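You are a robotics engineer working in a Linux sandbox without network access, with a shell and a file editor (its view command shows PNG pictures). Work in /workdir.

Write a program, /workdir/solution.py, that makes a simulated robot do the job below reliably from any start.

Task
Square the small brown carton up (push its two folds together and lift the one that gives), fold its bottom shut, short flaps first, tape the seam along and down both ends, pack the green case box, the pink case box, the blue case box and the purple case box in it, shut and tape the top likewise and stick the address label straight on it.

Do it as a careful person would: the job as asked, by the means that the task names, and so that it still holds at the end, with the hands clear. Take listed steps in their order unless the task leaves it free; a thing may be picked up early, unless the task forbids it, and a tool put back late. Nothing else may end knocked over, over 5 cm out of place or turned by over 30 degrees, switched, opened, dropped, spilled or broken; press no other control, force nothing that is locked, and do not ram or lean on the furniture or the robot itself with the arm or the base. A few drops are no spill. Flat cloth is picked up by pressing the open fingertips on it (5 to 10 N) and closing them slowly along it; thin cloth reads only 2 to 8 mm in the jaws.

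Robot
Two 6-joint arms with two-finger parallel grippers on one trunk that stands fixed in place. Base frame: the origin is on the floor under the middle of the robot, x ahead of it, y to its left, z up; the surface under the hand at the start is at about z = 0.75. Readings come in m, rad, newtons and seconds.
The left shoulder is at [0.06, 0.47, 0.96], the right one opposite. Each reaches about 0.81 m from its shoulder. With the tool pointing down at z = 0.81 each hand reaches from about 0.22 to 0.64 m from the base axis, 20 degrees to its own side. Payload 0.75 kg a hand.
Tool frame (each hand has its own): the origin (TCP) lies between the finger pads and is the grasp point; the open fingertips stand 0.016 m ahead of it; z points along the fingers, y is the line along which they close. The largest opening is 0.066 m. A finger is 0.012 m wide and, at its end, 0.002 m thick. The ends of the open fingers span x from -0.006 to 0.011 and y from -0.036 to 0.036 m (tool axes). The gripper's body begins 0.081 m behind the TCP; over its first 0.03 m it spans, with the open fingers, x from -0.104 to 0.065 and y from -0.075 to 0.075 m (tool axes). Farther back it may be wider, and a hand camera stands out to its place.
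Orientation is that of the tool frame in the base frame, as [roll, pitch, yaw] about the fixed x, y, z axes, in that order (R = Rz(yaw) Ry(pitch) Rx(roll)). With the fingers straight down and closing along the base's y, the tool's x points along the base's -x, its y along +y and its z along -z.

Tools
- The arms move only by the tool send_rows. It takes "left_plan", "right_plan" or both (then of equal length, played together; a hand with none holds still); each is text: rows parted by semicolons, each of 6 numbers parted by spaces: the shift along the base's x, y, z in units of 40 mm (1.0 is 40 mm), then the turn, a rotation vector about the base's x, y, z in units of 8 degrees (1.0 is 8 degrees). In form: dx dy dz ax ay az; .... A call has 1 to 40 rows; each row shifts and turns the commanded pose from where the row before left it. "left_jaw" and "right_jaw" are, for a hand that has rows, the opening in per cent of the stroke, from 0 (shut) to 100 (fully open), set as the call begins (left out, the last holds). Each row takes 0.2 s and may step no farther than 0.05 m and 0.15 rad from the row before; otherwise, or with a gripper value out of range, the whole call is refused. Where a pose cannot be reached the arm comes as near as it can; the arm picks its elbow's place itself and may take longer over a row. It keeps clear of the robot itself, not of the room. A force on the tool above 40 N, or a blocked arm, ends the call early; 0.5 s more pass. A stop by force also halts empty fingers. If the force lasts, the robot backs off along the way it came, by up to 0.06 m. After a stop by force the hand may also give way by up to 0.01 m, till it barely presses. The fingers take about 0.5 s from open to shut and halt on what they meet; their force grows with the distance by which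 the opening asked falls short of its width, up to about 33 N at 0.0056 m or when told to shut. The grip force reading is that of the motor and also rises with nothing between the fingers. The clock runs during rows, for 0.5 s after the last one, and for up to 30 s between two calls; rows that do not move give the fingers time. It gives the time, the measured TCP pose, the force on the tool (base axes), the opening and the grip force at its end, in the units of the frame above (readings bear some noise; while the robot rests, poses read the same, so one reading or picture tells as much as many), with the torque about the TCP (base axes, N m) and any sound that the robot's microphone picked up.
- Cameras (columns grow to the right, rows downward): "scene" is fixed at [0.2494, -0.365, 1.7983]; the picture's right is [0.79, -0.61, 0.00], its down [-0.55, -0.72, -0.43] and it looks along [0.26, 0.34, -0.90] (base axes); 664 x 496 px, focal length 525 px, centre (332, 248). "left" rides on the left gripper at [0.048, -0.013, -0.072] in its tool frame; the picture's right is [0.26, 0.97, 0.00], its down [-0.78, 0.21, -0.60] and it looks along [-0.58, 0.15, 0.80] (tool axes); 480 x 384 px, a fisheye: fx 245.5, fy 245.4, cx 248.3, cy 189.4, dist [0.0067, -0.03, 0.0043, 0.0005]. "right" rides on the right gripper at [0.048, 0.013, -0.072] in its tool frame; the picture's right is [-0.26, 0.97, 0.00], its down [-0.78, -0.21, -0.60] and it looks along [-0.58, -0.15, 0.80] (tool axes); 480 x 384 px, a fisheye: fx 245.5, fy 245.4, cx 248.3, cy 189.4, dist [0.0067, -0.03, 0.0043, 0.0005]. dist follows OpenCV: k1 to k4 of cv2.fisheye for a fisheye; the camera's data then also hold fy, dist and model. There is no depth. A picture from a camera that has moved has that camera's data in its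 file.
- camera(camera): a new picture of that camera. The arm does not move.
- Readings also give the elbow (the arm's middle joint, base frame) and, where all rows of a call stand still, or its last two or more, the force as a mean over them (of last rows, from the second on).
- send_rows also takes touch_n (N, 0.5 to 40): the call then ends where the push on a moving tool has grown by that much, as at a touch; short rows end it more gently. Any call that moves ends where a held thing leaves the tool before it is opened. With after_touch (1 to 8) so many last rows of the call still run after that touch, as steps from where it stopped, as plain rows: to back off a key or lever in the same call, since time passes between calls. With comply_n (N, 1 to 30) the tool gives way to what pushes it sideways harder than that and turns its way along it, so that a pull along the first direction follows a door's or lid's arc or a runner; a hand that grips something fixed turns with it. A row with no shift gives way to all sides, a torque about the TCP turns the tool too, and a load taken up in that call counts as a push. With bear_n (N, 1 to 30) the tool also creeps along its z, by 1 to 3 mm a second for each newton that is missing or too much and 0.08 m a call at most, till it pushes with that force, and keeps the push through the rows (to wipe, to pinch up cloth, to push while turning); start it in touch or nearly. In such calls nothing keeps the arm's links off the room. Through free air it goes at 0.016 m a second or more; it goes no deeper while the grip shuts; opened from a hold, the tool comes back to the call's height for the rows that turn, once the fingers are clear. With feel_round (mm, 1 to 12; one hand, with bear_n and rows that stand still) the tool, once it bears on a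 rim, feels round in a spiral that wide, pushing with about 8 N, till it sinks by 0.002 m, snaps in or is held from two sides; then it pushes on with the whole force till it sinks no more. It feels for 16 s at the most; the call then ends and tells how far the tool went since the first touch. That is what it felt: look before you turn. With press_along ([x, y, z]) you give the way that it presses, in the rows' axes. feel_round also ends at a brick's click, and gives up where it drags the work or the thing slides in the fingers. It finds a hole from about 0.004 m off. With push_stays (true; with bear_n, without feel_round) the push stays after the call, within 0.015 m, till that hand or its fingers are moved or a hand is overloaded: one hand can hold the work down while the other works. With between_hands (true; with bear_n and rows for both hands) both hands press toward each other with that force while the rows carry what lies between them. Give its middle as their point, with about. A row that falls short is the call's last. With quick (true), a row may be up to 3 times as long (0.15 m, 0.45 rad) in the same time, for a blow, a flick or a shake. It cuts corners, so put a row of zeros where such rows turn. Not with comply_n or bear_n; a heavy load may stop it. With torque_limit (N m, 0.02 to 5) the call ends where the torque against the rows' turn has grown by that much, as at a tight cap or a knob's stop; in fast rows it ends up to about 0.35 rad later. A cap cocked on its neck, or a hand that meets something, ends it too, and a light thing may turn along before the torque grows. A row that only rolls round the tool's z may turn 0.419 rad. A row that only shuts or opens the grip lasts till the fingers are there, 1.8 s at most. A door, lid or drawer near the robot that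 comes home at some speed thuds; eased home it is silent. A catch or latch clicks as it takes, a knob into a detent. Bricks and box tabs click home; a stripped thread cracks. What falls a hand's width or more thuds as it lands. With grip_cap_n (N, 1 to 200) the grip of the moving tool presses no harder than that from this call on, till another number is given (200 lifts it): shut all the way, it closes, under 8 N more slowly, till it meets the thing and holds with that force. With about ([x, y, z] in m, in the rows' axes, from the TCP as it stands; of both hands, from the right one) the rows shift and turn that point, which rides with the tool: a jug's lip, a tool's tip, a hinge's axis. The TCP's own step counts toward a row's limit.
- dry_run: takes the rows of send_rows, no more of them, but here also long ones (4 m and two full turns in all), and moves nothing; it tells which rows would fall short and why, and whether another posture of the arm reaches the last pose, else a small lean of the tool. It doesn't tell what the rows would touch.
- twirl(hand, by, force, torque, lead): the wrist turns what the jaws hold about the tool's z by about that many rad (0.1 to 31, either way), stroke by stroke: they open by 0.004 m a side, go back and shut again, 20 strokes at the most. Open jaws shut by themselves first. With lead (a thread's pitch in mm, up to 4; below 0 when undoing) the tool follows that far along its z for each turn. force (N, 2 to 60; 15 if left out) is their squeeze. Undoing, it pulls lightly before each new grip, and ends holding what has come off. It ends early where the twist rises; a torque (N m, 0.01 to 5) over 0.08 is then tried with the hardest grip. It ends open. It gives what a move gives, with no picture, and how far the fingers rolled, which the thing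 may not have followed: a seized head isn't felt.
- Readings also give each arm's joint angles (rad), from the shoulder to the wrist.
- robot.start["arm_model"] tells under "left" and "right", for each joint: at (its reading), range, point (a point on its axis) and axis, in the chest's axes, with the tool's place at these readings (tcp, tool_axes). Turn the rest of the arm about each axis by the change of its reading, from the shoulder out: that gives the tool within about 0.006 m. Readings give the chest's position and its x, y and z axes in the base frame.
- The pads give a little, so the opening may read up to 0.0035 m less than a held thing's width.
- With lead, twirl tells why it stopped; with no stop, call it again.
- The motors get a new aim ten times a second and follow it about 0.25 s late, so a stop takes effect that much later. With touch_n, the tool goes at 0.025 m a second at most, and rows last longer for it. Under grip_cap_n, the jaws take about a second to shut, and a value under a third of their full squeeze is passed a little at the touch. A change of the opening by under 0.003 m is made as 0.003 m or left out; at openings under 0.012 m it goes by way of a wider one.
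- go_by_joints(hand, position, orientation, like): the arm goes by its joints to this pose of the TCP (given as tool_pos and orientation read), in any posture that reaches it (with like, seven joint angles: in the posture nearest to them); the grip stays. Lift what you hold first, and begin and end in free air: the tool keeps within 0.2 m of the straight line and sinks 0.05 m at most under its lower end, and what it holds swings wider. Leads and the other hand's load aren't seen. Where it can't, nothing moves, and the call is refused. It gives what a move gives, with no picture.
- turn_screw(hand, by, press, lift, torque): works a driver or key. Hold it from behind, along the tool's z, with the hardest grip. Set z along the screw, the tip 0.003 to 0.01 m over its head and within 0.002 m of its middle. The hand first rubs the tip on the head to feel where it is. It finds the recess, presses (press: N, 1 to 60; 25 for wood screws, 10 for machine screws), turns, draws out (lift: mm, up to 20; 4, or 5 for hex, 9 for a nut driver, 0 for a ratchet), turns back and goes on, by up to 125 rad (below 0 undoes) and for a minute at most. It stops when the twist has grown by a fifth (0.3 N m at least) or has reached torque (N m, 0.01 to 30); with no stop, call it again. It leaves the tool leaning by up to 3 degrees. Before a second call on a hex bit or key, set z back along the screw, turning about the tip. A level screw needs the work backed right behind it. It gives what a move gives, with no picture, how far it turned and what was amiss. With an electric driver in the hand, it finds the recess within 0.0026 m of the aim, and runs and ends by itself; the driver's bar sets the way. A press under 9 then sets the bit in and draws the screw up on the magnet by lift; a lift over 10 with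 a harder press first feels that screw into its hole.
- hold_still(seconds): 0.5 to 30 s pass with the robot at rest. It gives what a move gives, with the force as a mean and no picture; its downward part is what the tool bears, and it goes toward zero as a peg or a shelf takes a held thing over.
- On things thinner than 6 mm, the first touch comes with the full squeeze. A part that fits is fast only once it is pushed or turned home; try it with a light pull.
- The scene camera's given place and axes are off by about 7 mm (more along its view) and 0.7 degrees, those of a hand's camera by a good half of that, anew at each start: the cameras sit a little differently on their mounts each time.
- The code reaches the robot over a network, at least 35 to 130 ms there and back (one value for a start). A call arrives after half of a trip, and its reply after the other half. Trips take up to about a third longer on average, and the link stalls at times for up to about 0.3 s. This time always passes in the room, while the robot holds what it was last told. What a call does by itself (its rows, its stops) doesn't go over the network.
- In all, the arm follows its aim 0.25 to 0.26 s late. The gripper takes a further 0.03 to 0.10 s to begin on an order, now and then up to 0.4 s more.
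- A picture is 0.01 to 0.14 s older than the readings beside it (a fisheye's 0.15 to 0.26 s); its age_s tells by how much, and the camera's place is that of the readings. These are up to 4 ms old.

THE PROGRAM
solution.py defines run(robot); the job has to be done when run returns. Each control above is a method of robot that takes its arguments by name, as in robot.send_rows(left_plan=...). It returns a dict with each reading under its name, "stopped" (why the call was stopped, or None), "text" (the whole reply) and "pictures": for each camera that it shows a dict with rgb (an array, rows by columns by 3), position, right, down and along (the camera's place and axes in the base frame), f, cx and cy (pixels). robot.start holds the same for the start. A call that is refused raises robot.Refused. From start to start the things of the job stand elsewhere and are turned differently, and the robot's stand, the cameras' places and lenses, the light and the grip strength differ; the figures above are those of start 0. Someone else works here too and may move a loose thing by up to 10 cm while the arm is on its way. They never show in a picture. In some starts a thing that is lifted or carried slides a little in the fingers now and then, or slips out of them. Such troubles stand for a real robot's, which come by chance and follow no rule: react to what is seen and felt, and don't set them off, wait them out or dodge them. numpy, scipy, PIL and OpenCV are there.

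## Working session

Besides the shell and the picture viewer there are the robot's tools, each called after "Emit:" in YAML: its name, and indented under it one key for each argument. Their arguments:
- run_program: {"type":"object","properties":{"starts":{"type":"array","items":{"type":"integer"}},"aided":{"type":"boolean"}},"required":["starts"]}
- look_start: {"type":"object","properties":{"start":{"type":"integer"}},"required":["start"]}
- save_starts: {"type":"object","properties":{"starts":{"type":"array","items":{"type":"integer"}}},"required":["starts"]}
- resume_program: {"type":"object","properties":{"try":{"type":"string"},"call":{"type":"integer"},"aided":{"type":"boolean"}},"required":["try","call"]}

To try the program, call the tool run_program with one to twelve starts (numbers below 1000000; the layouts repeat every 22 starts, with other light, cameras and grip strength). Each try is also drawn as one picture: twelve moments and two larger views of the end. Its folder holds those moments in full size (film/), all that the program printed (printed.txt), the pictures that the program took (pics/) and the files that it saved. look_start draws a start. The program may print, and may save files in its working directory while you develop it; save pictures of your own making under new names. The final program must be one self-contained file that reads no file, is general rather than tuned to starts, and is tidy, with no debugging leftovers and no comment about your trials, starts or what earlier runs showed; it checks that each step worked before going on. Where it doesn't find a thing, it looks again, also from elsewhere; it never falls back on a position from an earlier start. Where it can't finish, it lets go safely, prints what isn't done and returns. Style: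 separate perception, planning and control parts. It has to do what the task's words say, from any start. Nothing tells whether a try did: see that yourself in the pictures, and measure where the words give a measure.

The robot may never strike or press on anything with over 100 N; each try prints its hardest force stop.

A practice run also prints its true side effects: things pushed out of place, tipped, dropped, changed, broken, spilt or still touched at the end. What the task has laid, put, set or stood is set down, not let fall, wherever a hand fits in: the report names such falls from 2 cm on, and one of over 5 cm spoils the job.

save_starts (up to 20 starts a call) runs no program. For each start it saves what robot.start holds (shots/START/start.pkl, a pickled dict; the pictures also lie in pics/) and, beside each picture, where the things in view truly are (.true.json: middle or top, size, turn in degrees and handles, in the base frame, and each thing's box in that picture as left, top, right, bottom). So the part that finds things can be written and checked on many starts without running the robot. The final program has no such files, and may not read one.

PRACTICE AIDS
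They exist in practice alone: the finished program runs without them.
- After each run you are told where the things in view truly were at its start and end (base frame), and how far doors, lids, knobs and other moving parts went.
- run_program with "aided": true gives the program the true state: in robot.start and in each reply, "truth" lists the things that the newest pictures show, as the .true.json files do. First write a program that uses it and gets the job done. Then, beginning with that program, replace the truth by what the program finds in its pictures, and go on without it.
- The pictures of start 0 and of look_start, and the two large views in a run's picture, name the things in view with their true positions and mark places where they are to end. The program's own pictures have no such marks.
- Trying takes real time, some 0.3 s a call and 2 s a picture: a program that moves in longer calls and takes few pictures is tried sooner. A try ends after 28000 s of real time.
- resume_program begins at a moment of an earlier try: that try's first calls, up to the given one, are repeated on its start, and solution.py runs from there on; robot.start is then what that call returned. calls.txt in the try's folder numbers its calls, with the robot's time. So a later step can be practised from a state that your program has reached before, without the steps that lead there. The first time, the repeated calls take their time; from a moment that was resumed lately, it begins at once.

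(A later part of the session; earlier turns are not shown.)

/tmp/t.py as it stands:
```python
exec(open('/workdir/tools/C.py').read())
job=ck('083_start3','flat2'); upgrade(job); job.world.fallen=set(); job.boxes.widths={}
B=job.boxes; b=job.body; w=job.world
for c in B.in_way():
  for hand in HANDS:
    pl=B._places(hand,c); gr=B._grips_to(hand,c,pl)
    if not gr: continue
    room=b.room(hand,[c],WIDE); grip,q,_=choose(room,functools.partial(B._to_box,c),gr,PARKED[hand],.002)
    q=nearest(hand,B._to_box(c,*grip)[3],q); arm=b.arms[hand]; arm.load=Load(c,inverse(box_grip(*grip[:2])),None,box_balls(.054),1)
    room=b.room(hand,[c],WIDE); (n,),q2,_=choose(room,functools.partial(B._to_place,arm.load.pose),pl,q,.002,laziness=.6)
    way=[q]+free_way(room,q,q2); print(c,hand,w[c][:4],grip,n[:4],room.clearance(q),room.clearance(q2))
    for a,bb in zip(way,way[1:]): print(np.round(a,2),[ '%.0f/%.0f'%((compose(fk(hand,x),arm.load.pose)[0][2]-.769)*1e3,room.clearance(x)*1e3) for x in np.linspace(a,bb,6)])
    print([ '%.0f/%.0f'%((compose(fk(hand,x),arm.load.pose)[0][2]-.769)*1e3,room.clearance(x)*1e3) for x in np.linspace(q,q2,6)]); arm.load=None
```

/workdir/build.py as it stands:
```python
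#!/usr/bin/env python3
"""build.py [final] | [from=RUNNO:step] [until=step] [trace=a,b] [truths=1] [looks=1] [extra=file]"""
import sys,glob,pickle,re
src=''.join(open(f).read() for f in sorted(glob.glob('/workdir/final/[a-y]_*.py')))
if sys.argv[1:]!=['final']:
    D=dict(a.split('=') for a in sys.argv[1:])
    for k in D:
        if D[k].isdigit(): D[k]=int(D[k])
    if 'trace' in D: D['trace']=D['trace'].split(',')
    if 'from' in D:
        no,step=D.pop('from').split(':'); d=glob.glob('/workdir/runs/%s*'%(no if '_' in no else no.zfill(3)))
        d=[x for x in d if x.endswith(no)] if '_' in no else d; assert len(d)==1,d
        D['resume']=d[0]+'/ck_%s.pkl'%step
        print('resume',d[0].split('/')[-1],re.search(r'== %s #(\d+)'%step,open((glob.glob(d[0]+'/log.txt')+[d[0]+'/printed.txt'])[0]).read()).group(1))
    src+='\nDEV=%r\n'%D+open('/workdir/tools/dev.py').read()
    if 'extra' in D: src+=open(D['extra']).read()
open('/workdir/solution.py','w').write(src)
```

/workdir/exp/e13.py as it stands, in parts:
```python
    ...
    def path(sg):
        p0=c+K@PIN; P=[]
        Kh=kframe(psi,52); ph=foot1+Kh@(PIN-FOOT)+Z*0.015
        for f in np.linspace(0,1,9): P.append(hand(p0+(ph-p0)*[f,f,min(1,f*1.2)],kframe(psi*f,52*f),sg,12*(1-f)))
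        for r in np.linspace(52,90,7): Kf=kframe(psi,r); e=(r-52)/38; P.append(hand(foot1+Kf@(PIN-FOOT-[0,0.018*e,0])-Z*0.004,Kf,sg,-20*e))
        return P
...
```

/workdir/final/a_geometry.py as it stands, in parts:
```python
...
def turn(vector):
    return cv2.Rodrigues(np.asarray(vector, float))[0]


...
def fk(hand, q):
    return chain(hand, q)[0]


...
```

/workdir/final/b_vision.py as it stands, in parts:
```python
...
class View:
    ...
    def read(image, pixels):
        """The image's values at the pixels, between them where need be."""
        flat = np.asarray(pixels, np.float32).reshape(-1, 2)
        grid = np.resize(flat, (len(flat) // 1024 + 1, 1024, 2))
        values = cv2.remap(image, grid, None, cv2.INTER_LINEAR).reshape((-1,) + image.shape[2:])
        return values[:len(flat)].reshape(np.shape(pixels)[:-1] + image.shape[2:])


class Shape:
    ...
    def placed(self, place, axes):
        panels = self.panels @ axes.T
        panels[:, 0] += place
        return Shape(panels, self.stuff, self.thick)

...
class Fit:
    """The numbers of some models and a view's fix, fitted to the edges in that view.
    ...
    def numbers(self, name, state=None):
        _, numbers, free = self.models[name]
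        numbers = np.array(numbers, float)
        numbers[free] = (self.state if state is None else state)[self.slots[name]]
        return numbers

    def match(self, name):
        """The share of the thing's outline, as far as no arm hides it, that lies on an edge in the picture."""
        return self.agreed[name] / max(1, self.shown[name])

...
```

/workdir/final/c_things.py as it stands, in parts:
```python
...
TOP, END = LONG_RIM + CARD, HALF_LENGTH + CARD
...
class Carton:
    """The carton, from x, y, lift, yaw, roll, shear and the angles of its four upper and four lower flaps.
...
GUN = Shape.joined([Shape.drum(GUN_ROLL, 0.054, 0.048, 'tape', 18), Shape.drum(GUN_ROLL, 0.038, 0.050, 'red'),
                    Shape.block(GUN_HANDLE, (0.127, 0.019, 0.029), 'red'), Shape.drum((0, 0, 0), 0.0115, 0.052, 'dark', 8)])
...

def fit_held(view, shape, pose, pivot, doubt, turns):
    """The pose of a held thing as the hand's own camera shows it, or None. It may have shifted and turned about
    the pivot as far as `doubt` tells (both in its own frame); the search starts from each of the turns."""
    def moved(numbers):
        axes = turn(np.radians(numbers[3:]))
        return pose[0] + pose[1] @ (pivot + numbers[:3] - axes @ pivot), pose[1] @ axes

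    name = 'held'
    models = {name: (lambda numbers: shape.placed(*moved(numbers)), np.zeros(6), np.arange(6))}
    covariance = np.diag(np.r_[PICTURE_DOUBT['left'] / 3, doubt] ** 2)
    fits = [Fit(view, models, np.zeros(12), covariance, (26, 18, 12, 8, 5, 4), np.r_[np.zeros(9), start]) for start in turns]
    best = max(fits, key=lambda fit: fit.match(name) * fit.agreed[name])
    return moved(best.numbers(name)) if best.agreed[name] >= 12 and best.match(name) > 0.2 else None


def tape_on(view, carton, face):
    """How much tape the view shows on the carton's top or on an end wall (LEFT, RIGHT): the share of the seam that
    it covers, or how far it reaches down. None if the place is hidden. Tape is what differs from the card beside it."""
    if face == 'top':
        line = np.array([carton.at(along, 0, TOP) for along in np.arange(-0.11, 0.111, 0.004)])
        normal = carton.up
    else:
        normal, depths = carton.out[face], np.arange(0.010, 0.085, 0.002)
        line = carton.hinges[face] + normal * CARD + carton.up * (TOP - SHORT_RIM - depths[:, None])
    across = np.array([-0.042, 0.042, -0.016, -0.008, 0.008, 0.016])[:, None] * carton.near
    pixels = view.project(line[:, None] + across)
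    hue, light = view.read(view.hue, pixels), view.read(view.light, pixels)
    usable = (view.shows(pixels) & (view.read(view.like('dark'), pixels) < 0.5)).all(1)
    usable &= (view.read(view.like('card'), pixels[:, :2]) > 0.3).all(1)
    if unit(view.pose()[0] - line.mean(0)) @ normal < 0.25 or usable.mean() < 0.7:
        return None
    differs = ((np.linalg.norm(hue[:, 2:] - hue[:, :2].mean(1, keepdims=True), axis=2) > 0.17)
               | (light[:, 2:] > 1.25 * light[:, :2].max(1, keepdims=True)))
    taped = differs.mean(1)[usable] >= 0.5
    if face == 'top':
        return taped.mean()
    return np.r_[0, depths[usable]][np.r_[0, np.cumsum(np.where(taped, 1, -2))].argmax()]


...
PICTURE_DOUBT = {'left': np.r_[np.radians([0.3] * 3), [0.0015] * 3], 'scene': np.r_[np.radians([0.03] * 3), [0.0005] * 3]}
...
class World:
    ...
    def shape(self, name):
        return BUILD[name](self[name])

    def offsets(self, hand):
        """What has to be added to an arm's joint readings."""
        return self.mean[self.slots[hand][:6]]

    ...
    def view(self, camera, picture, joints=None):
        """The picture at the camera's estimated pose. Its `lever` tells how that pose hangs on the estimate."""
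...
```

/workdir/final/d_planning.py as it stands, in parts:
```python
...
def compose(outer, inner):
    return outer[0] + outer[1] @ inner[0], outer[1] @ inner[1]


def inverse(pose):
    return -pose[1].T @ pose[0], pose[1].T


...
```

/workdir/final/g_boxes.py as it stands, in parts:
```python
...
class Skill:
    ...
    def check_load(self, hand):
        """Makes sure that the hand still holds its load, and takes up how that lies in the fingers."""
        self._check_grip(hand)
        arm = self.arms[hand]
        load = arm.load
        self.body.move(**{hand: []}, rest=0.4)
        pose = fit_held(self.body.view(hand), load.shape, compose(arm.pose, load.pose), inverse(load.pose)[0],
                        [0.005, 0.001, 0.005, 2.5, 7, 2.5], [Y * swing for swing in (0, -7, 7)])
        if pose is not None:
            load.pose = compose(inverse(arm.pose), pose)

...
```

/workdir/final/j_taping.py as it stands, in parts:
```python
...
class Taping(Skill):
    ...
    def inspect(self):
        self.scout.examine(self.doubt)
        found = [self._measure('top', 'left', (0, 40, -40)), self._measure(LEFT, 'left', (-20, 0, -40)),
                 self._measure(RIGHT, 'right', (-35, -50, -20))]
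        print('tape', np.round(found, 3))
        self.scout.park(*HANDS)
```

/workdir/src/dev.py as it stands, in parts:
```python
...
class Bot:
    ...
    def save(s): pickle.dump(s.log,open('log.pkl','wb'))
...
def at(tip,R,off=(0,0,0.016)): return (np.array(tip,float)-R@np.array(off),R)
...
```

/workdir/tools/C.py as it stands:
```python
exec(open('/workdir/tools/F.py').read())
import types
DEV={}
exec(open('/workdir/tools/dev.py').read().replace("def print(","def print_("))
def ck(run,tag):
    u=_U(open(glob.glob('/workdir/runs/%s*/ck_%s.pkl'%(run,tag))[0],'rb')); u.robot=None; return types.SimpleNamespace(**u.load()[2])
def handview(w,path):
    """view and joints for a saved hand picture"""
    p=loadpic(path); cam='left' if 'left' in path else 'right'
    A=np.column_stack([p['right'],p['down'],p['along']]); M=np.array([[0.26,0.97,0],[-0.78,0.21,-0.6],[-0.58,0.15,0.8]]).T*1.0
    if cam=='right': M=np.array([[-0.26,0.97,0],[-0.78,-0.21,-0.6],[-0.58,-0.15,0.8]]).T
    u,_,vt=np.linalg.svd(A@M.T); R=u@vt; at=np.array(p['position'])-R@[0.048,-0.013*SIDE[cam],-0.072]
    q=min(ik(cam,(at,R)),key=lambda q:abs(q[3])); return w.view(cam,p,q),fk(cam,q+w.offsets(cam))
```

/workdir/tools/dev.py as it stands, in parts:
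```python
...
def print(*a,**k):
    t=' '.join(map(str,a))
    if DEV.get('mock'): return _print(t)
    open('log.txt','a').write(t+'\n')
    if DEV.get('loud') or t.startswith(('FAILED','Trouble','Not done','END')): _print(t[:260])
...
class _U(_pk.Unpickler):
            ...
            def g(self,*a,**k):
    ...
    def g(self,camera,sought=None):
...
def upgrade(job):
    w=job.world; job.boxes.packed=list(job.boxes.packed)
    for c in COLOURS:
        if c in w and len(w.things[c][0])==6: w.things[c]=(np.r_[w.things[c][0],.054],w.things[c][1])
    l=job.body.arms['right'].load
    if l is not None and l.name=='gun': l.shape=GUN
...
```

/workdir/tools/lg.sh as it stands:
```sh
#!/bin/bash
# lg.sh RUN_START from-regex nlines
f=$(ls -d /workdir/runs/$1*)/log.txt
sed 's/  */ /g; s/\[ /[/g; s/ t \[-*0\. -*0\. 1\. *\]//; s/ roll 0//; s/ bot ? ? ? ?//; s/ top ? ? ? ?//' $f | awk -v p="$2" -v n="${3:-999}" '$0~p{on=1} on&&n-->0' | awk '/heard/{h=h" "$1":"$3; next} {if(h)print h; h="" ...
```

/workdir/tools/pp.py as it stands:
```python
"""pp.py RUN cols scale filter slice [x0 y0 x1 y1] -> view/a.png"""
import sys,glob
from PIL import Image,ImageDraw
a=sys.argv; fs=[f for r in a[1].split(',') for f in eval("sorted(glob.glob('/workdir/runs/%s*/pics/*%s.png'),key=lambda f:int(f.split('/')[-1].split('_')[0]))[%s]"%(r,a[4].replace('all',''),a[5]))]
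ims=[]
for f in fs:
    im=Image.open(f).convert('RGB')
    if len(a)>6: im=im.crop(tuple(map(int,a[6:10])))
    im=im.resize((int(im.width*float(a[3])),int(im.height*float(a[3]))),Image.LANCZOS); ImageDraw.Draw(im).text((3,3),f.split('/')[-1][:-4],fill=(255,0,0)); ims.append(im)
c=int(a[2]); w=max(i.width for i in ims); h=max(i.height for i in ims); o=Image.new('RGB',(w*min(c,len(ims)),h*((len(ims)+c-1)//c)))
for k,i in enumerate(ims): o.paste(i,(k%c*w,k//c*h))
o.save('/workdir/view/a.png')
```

View /workdir/view/a.png

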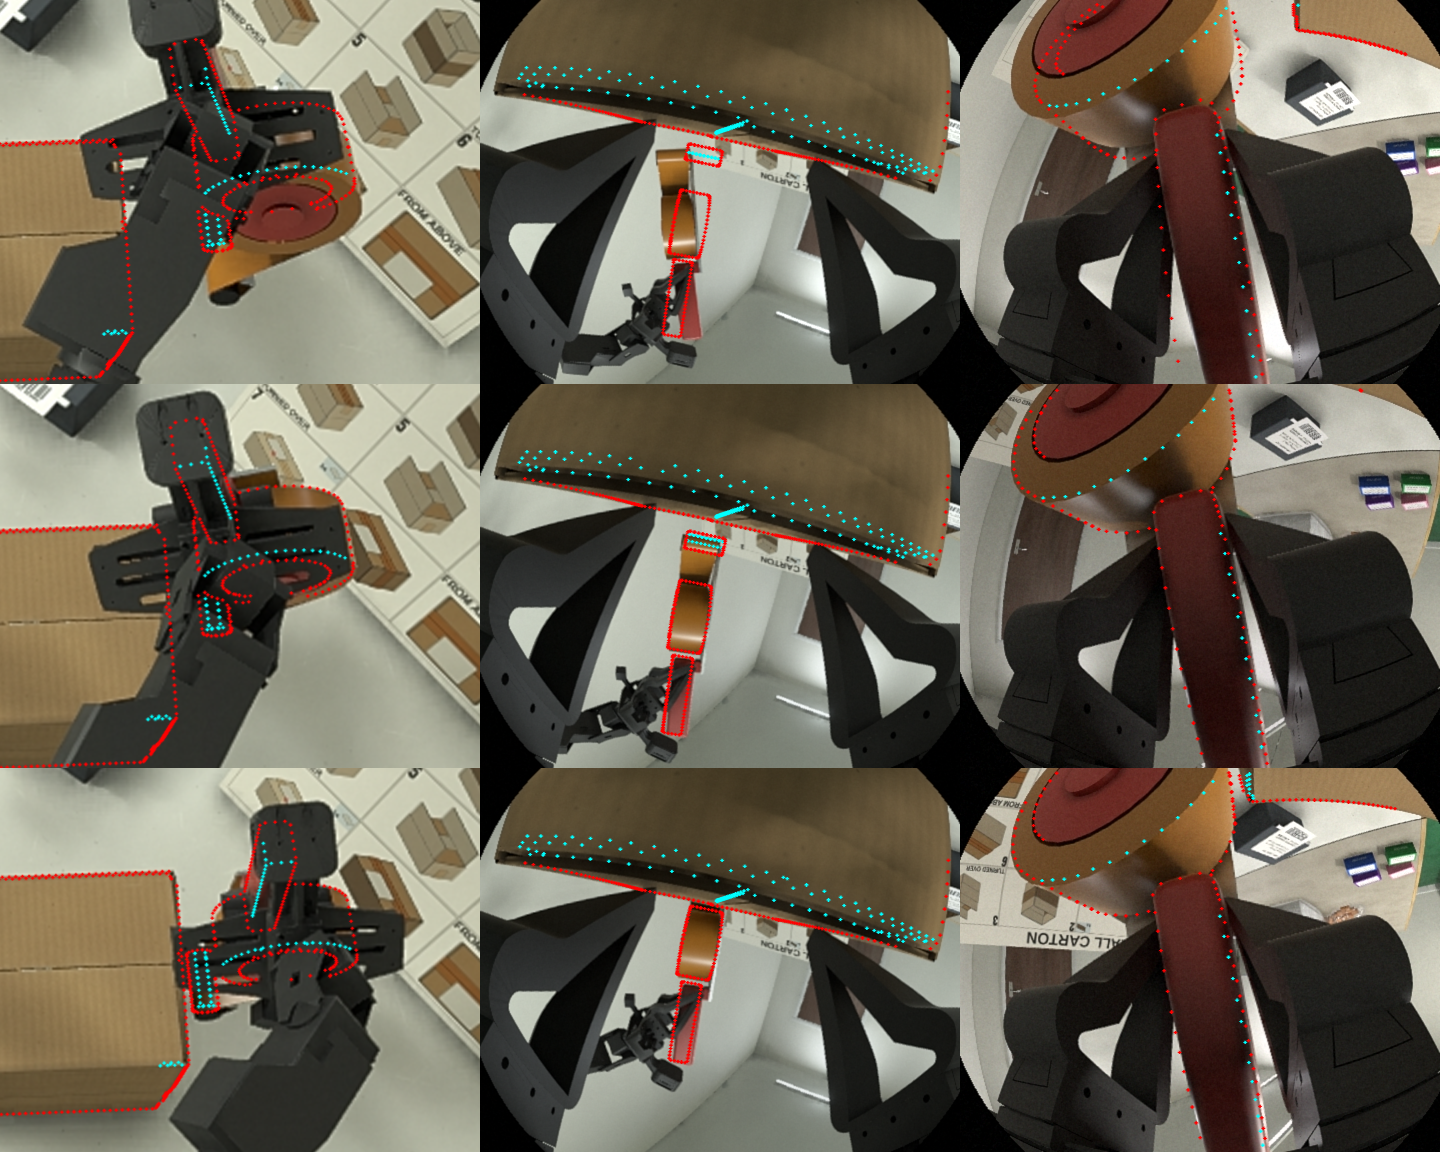

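```bash
cd /workdir && python3 - <<'EOF'
import sys; sys.path.insert(0,'tools'); from ed import *
cut('c',"def fit_held(","def tape_on",'''def fit_held(view, shape, pose, pivot, doubt, swings, backdrop=None):
    """The pose of a held thing as a hand's camera shows it, or None. It may have shifted and turned about the
    pivot as far as `doubt` tells (both in its own frame); the search starts from each of the swings about its y.
    A backdrop is a shape whose place is known, against which the view is set right."""
    def moved(numbers):
        axes = turn(np.radians(numbers[3:]))
        return pose[0] + pose[1] @ (pivot + numbers[:3] - axes @ pivot), pose[1] @ axes

    models = {'held': (lambda numbers: shape.placed(*moved(numbers)), np.zeros(6), np.arange(6))}
    if backdrop is not None:
        models['backdrop'] = (lambda _: backdrop, [], np.arange(0))
    covariance = np.diag(np.r_[PICTURE_DOUBT[view.camera] * (0.33 if backdrop is None else 1.5), doubt] ** 2)
    reaches = (26, 18, 12, 8, 5, 4) if backdrop is None else (12, 8, 5, 3, 3)
    fits = [Fit(view, models, np.zeros(12), covariance, reaches, np.r_[np.zeros(9), Y * swing]) for swing in swings]
    best = max(fits, key=lambda fit: fit.match('held') * fit.agreed['held'])
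    return moved(best.numbers('held')) if best.agreed['held'] >= 12 and best.match('held') > 0.2 else None


''')
sub('g',"[Y * swing for swing in (0, -7, 7)])","(0, -7, 7))")
sub('tools/dev.py',"list(job.boxes.packed)","list(getattr(job.boxes,'packed',()))")
EOF
cat > /tmp/t2.py <<'EOF'
exec(open('/workdir/tools/C.py').read())
ims=[]
for f in sorted(glob.glob('runs/%s*/snap_*.pkl'%sys.argv[1])):
    u=_U(open(f,'rb')); u.robot=None; w,pics,rd,lp,g=u.load()
    pose=compose(fk('right',rd['right']+w.offsets('right')),lp); c=Carton(w['carton']); piv=inverse(lp)[0]
    def d(p): 
        if p is None: return 'None'
        e=(p[0]-c.at(0,0,TOP))*1e3; return '(%.0f %.1f %.0f r%.1f)'%(e@c.along,e@c.near,e[2],math.degrees(math.asin(p[1][2,2])))
    vr=w.view('right',pics['right'],rd['right']); vl=w.view('left',pics['left'],rd['left'])
    pr=fit_held(vr,GUN,pose,piv,[0.005, 0.001, 0.005, 2.5, 7, 2.5],(0,-7,7))
    o=[fit_held(vl,GUN,p,piv,[0.002, 0.001, 0.002, 1, s, 1],sw,bd) for p,s,sw,bd in ((pr or pose,2.5,(0,),c.shape),(pr or pose,2.5,(0,),None),(pose,7,(0,-7,7),c.shape))]
    print(f[-5],d(pose),'R',d(pr),'L',*map(d,o),g.split('|')[0])
EOF
python3 /tmp/t2.py 088;  python3 /tmp/t.py
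```

```text
a (-192 0.0 30 r-0.2) R (-192 39.9 35 r11.5) L (-190 47.3 38 r13.7) (-191 44.3 38 r13.5) (-188 47.8 38 r14.2) a-190 n44 h37 al68 roll14 
b (-191 39.7 35 r11.4) R (-191 40.4 35 r11.9) L (-189 46.8 39 r13.8) (-190 43.6 39 r13.5) (-189 47.9 39 r13.9) a-191 n44 h38 al67 roll14 
c (-155 -1.3 33 r-0.0) R (-155 -0.2 32 r0.3) L (-153 6.7 34 r2.4) (-154 2.5 34 r1.9) (-154 5.6 34 r2.0) a-154 n4 h33 al70 roll3 
d (-114 -0.5 32 r0.2) R (-113 -0.4 32 r0.0) L (-112 6.5 34 r2.0) (-113 2.6 34 r1.7) (-113 7.3 34 r2.5) a-116 n5 h34 al61 roll3 
e (-147 1.3 -49 r0.1) R (-148 2.6 -49 r0.9) L (-148 9.1 -47 r2.9) (-148 5.8 -47 r2.6) (-147 10.2 -47 r3.0) a-150 n9 h-48 al83 roll3 
purple right [  0.653  -0.252   0.769 -46.352] [-30, -1, 9] [ 0.38   0.02   0.777 -9.583] 0.05527255731035918 0.05635332564840539
[ 0.51  0.94  0.88 -0.53  1.09 -1.59] ['60/55', '61/47', '63/46', '64/49', '66/53', '68/56']
['60/55', '61/47', '63/46', '64/49', '66/53', '68/56']
```

```bash
cd /workdir && cat > exp/x4.py <<'EOF'
def dev_peel(job):
    job.taping.inspect(); raise _End
EOF
./build.py from=083_start2:top_back extra=exp/x4.py looks=1
```

```text
resume 083_start2 747
```

Emit:
resume_program:
  try: "083_start2"
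  call: 747
  aided: true

```text
start 2: the program ran to its end; ended at 1585 s after 133 calls; force stops 0; side effects: none; picture: runs/089_start2/film.png
truly, at the start (base frame, m): green case box middle [0.392, 0.154, 0.769], turned 98.0 degrees; small brown carton inside top [0.427, -0.042, 0.838], turned -107.0 degrees; pink case box middle [0.309, 0.292, 0.769], turned 46.0 degrees; blue case box middle [0.506, 0.171, 0.769], turned 63.0 degrees; purple case box middle [0.628, -0.281, 0.769], turned 67.0 degrees; address label middle [0.65, 0.155, 0.825], turned -60.0 degrees; small brown carton back bottom flap middle [0.331, -0.191, 0.762], turned to 0.0 degrees (shut 90.0, open 0.0); small brown carton front bottom flap middle [0.38, -0.028, 0.752], turned to 0.0 degrees (shut 90.0, open 0.0); small brown carton left bottom flap middle [0.394, 0.004, 0.759], turned to 0.0 degrees (shut 90.0, open 0.0); small brown carton back wall middle [0.421, -0.218, 0.762], turned to 178.0 degrees (shut 90.0, open 0.0); small brown carton left wall middle [0.48, -0.022, 0.759], turned to 2.0 degrees (shut 90.0, open 0.0); small brown carton back top flap middle [0.511, -0.245, 0.762], turned to 0.0 degrees (shut 90.0, open 0.0); small brown carton front top flap middle [0.56, -0.082, 0.752], turned to 0.0 degrees (shut 90.0, open 0.0); small brown carton left top flap middle [0.566, -0.048, 0.759], turned to 0.0 degrees (shut 90.0, open 0.0); label feeder middle [0.673, 0.168, 0.787], turned -60.0 degrees
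truly, at the end (base frame, m): small brown carton middle [0.485, -0.087, 0.802], turned -36.0 degrees; address label middle [0.65, 0.155, 0.825], turned -60.0 degrees; small brown carton left top flap middle [0.374, -0.112, 0.849], turned to 89.7 degrees (shut 90.0, open 0.0); small brown carton back top flap middle [0.414, -0.197, 0.853], turned to 90.0 degrees (shut 90.0, open 0.0); small brown carton back wall middle [0.388, -0.232, 0.802], turned to 92.2 degrees (shut 90.0, open 0.0); small brown carton left wall middle [0.338, -0.088, 0.802], turned to 87.8 degrees (shut 90.0, open 0.0); small brown carton front top flap middle [0.46, -0.122, 0.853], turned to 90.0 degrees (shut 90.0, open 0.0); small brown carton right top flap middle [0.499, -0.207, 0.849], turned to 89.7 degrees (shut 90.0, open 0.0); red tape gun middle [0.445, -0.445, 0.779], turned 5.0 degrees; small brown carton right wall middle [0.535, -0.231, 0.802], turned to 87.8 degrees (shut 90.0, open 0.0); label feeder middle [0.673, 0.168, 0.787], turned -60.0 degrees
truly, parts that move: small brown carton back bottom flap turns from 90 (shut) to 0 (open) degrees: 0 at the start, 0 to 90.3 on the way, 90 at the end; small brown carton front bottom flap turns from 90 (shut) to 0 (open) degrees: 0 at the start, 0 to 90.3 on the way, 90 at the end; small brown carton left bottom flap turns from 90 (shut) to 0 (open) degrees: 0 at the start, 0 to 90 on the way, 89.7 at the end; small brown carton back wall turns from 90 (shut) to 0 (open) degrees: 178 at the start, 92.2 to 178 on the way, 92.2 at the end; small brown carton left wall turns from 90 (shut) to 0 (open) degrees: 2 at the start, 2 to 87.8 on the way, 87.8 at the end; small brown carton back top flap turns from 90 (shut) to 0 (open) degrees: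 0 at the start, 0 to 90.3 on the way, 90 at the end; small brown carton front top flap turns from 90 (shut) to 0 (open) degrees: 0 at the start, -0.3 to 90.3 on the way, 90 at the end; small brown carton left top flap turns from 90 (shut) to 0 (open) degrees: 0 at the start, 0 to 124.9 on the way, 89.7 at the end
Trouble at "peel": the tape is not to be seen
Trouble at "peel": the tape is not to be seen
Trouble at "peel": the tape is not to be seen
Trouble at "peel": the tape is not to be seen
Trouble at "peel": the tape is not to be seen
FAILED peel #880 Trouble('the tape is not to be seen')
```

```bash
cd /workdir && tools/lg.sh 089 . 14; ls runs/089*/pics | head -30 | tr '\n' ' '; python3 tools/pp.py 089 3 0.9 left 0:6
```

```text
 #748 look scene fee+ gun+ car+
 #751 look left fee+ gun+ car+
 #754 look right fee+ gun+ car+
 at #754 _measure:2266 < inspect:2270 < dev_peel:2593 < <lambda>:2572
 #754 |L tip 353 0 996 e(1 1 1) F(-5 5 0) g65.8 |R tip 351 -323 992 e(-1 0 -3) F(2 0 5) g65.8
 est [432 -162 804] yaw 53.6 sh 2.4 up [90 90 90 90]
 tru [436 -160 802] yaw 54.0 th [87.8] top 90 90 90 90
Trouble at "peel": the tape is not to be seen
== peel #755 t1426
 #764 look scene fee+ gun+ car+
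 #765 look scene fee+ gun+ car+
 #768 look left fee+ gun+ car+
 #771 look right fee+ gun? car+
 est [432 -162 804] yaw 53.6 sh 2.4 up [90 89 86 93]
811_scene.json 811_scene.png 812_scene.json 812_scene.png 815_left.json 815_left.png 818_right.json 818_right.png 819_scene.json 819_scene.png 828_scene.json 828_scene.png 829_scene.json 829_scene.png 832_left.json 832_left.png 835_right.json 835_right.png 836_scene.json 836_scene.png 837_scene.json 837_scene.png 840_left.json 840_left.png 843_right.json 843_right.png 844_scene.json 844_scene.png 853_scene.json 853_scene.png 
```

View /workdir/view/a.png

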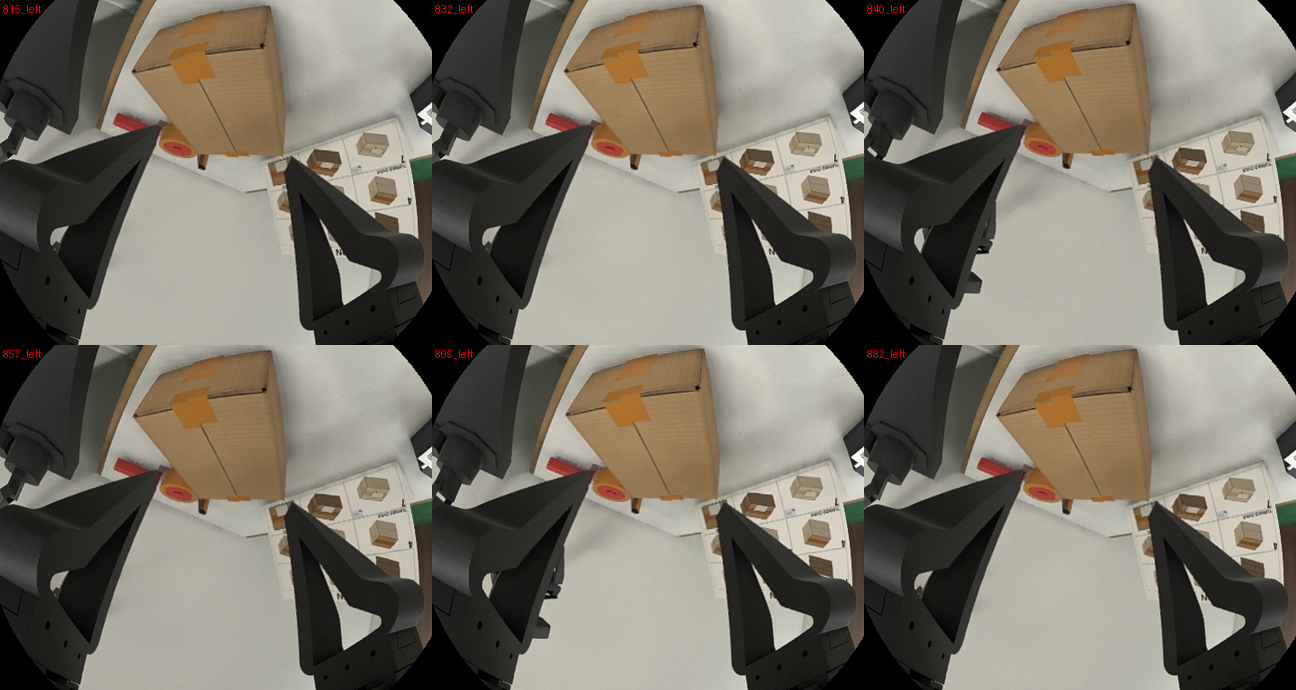

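```bash
cd /workdir && grep -n 'heard' runs/083_start2/log.txt | tr '\n' ' '; python3 - <<'EOF'
from PIL import Image
import glob
def cr(f,box,s): im=Image.open(f).convert('RGB').crop(box); return im.resize((int(im.width*s),int(im.height*s)),Image.LANCZOS)
a=cr('runs/089_start2/pics/811_scene.png',(200,170,380,330),3.2); b=cr('runs/089_start2/pics/815_left.png',(130,0,330,180),2.85); c=cr('runs/089_start2/pics/818_right.png',(140,0,360,200),2.56)
o=Image.new('RGB',(1720,512)); o.paste(a,(0,0)); o.paste(b,(580,0)); o.paste(c,(1155,0)); o.save('view/a.png')
EOF
```

```text
46:  #353 heard rip 47:  #356 heard rip 48:  #357 heard rip 49:  #360 heard rip 50:  #361 heard rip 51:  #362 heard rip 52:  #371 heard rip 53:  #372 heard rip 54:  #373 heard rip, rip 55:  #374 heard rip 56:  #375 heard rip 57:  #378 heard rip 58:  #379 heard rip 59:  #380 heard rip 60:  #384 heard snap 103:  #700 heard rip 104:  #701 heard snap, rip 105:  #702 heard snap, rip 106:  #703 heard rip 107:  #707 heard rip 108:  #708 heard rip 109:  #709 heard rip 110:  #718 heard rip 111:  #719 heard rip, rip 112:  #720 heard rip 113:  #721 heard rip 114:  #724 heard rip 115:  #731 heard snap 
```

View /workdir/view/a.png

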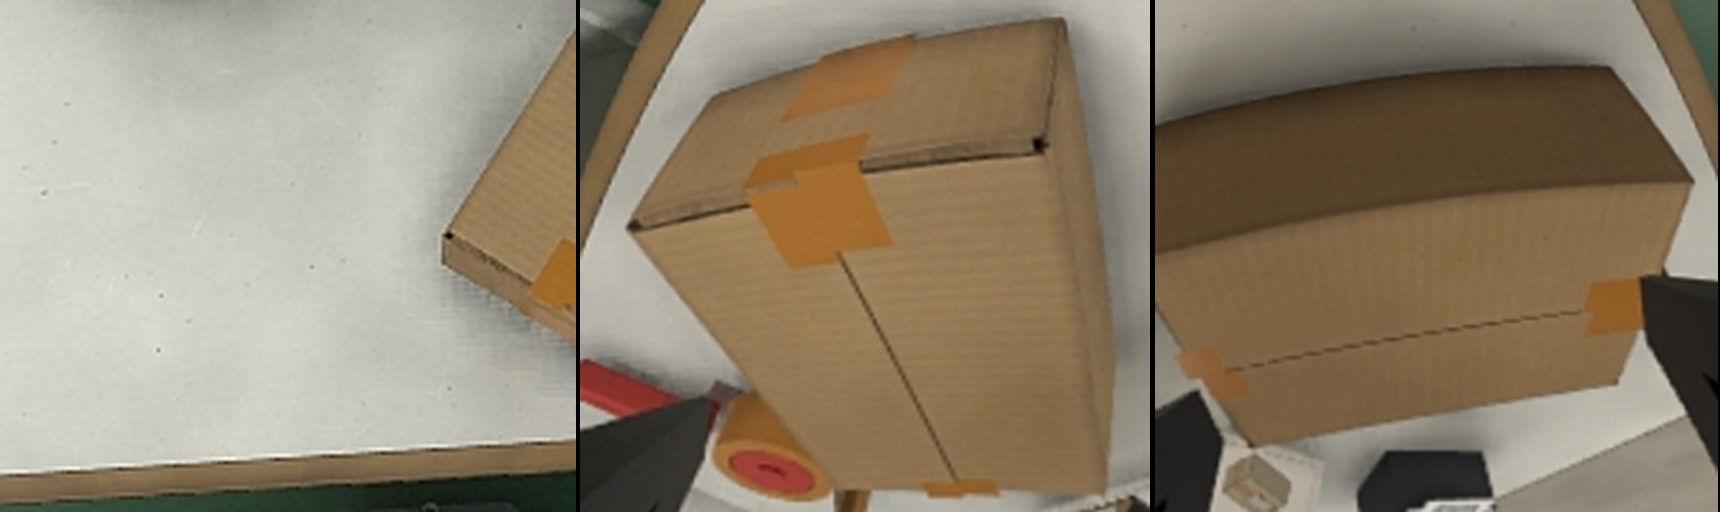

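```bash
cd /workdir && ls runs/083_start2/pics | grep png | sort -n | tail -32 | tr '\n' ' '; ls runs/083_start2/film; python3 - <<'EOF'
from PIL import Image,ImageDraw
import glob
fs=sorted(glob.glob('runs/083_start2/pics/*.png'),key=lambda f:int(f.split('/')[-1].split('_')[0]))
sc=[f for f in fs if 'scene' in f][-6:]; o=Image.new('RGB',(1500,1000))
for k,f in enumerate(sc):
    im=Image.open(f).convert('RGB').crop((310,170,510,370)).resize((500,500),Image.LANCZOS); ImageDraw.Draw(im).text((3,3),f[-14:],fill=(255,0,0)); o.paste(im,(k%3*500,k//3*500))
o.resize((1050,700)).save('view/a.png')
EOF
```

```text
656_scene.png 659_scene.png 670_scene.png 673_left.png 676_right.png 677_scene.png 678_scene.png 681_left.png 684_right.png 689_scene.png 700_scene.png 703_left.png 706_right.png 707_scene.png 709_right.png 710_scene.png 718_right.png 719_scene.png 721_scene.png 724_scene.png 727_right.png 769_scene.png 773_right.png 780_scene.png 781_scene.png 784_left.png 787_right.png 789_left.png 790_scene.png 803_scene.png 806_scene.png 827_scene.png 00_0s.png
01_287s.png
02_704s.png
03_874s.png
04_950s.png
05_1030s.png
06_1161s.png
07_1226s.png
08_1276s.png
09_1306s.png
10_1443s.png
11_1494s.png
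```

View /workdir/view/a.png

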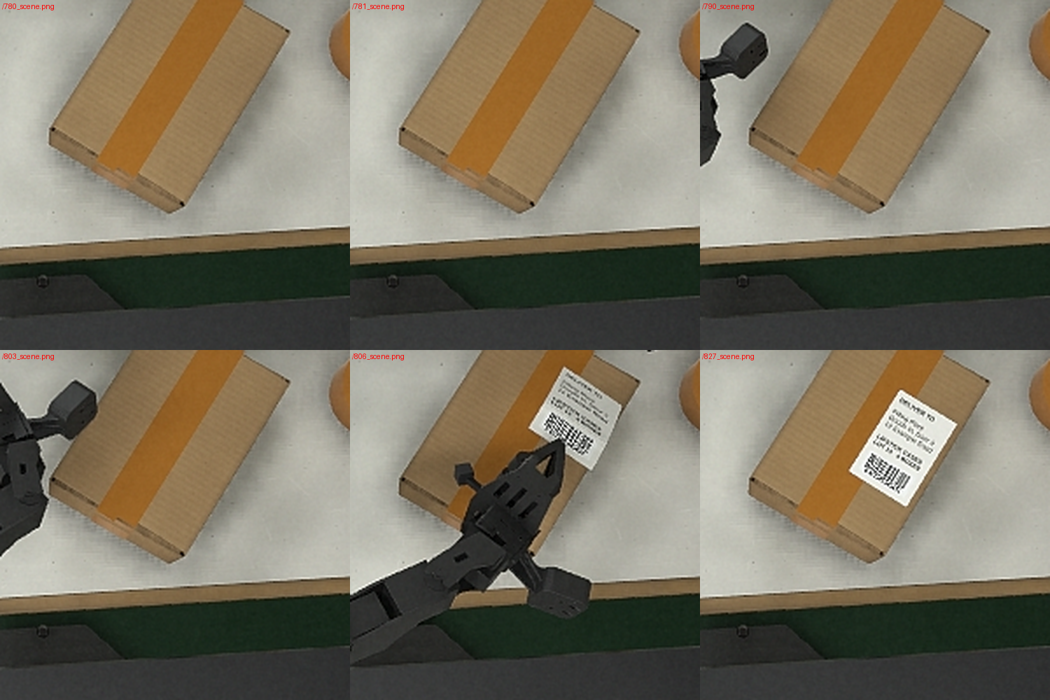

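```bash
cd /workdir && ls runs/083_start2/pics | grep png | sort -n | awk -F_ '$1>405 && $1<490' | tr '\n' ' '; python3 - <<'EOF'
from PIL import Image,ImageDraw
import glob
fs=sorted(glob.glob('runs/083_start2/pics/*.png'),key=lambda f:int(f.split('/')[-1].split('_')[0]))
sc=[f for f in fs if 'scene' not in f and (int(f.split('/')[-1].split('_')[0]) in (784,787) or 420<int(f.split('/')[-1].split('_')[0])<452)]; o=Image.new('RGB',(1500,900))
for k,f in enumerate(sc[:4]+sc[-2:]):
    im=Image.open(f).convert('RGB').crop((120,0,370,225)).resize((500,450),Image.LANCZOS); ImageDraw.Draw(im).text((3,3),f[-14:],fill=(255,0,0)); o.paste(im,(k%3*500,k//3*450))
o.resize((1200,720)).save('view/a.png')
EOF
```

```text
421_scene.png 425_right.png 433_scene.png 434_scene.png 437_left.png 440_right.png 445_scene.png 454_scene.png 457_left.png 460_right.png 461_scene.png 462_scene.png 465_left.png 468_right.png 475_scene.png 
```

View /workdir/view/a.png

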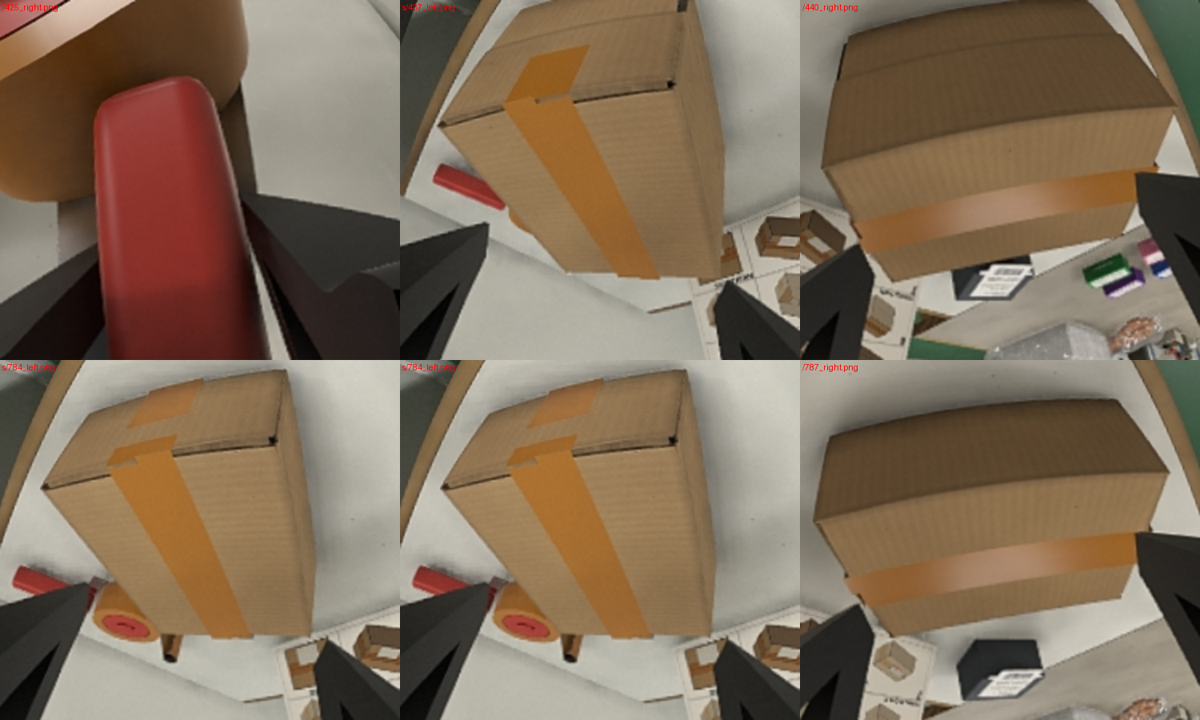

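```bash
cd /workdir && grep -n -A22 'def tape(self' runs/083_start2/solution.py | sed -n 8,23p | cut -c1-190; tools/lg.sh 084 '\(112' 14
```

```text
2163-        body.settle('right')
2164-        self.aside = 0.0
2165-        self._roll((-wall, -0.05, 84, 3, 0), (-wall, -0.05, 84, 6.5, 0), (-wall, -0.035, 83, 6.5, 0), (-wall, -0.015, 80, 6.5, 0),
2166-                   (-wall, 0.003, 75, 5, 0), (-wall + 0.004, 0.02, 68, 2.5, 0), speed=0.025)
2167-        self._roll((-END + 0.008, 0.02, 64, 1, 0), (-END + 0.012, on_top, 62, 1, 8), (-0.085, on_top, 60, 1, 8), (-0.055, on_top, 58, 1, 8))
2168-        self._lift_left()
2169-        body.move(left=shifted(self.arms['left'].wanted, -self.carton.near * 0.14 + self.carton.along * 0.02))
2170-        self._hold_side()
2171-        self._roll(*[(a, on_top, slope, 1, 7) for a, slope in ((-0.02, 54), (0.03, 46), (0.08, 36), (0.112, 26))])
2172-        self._roll((wall, 0.010, 18, 0, 4), (wall + 0.011, 0.003, 13, 0, 1), (wall + 0.005, -0.006, 11, -2, 0),
2173-                   (wall, -0.008, 11, -9, 0), (wall, -0.028, 11, -9, 0), (wall, -0.04, 13, -9, 0), (wall, -0.05, 15, -9, 0), speed=0.025)
2174-        self._roll((wall + 0.012, -0.045, 17, 0, 0), (wall + 0.06, -0.02, 25, 0, 0), (wall + 0.115, 0.04, 36, 0, 0))
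2175-        self.taped += (end,)
2176-        self._lift_left()
2177-        self.scout.park('left')
2178-awk: warning: escape sequence `\(' treated as plain `('
awk: cmd. line:1: (FILENAME=- FNR=1) fatal: invalid regexp: unbalanced (: /(112/
```

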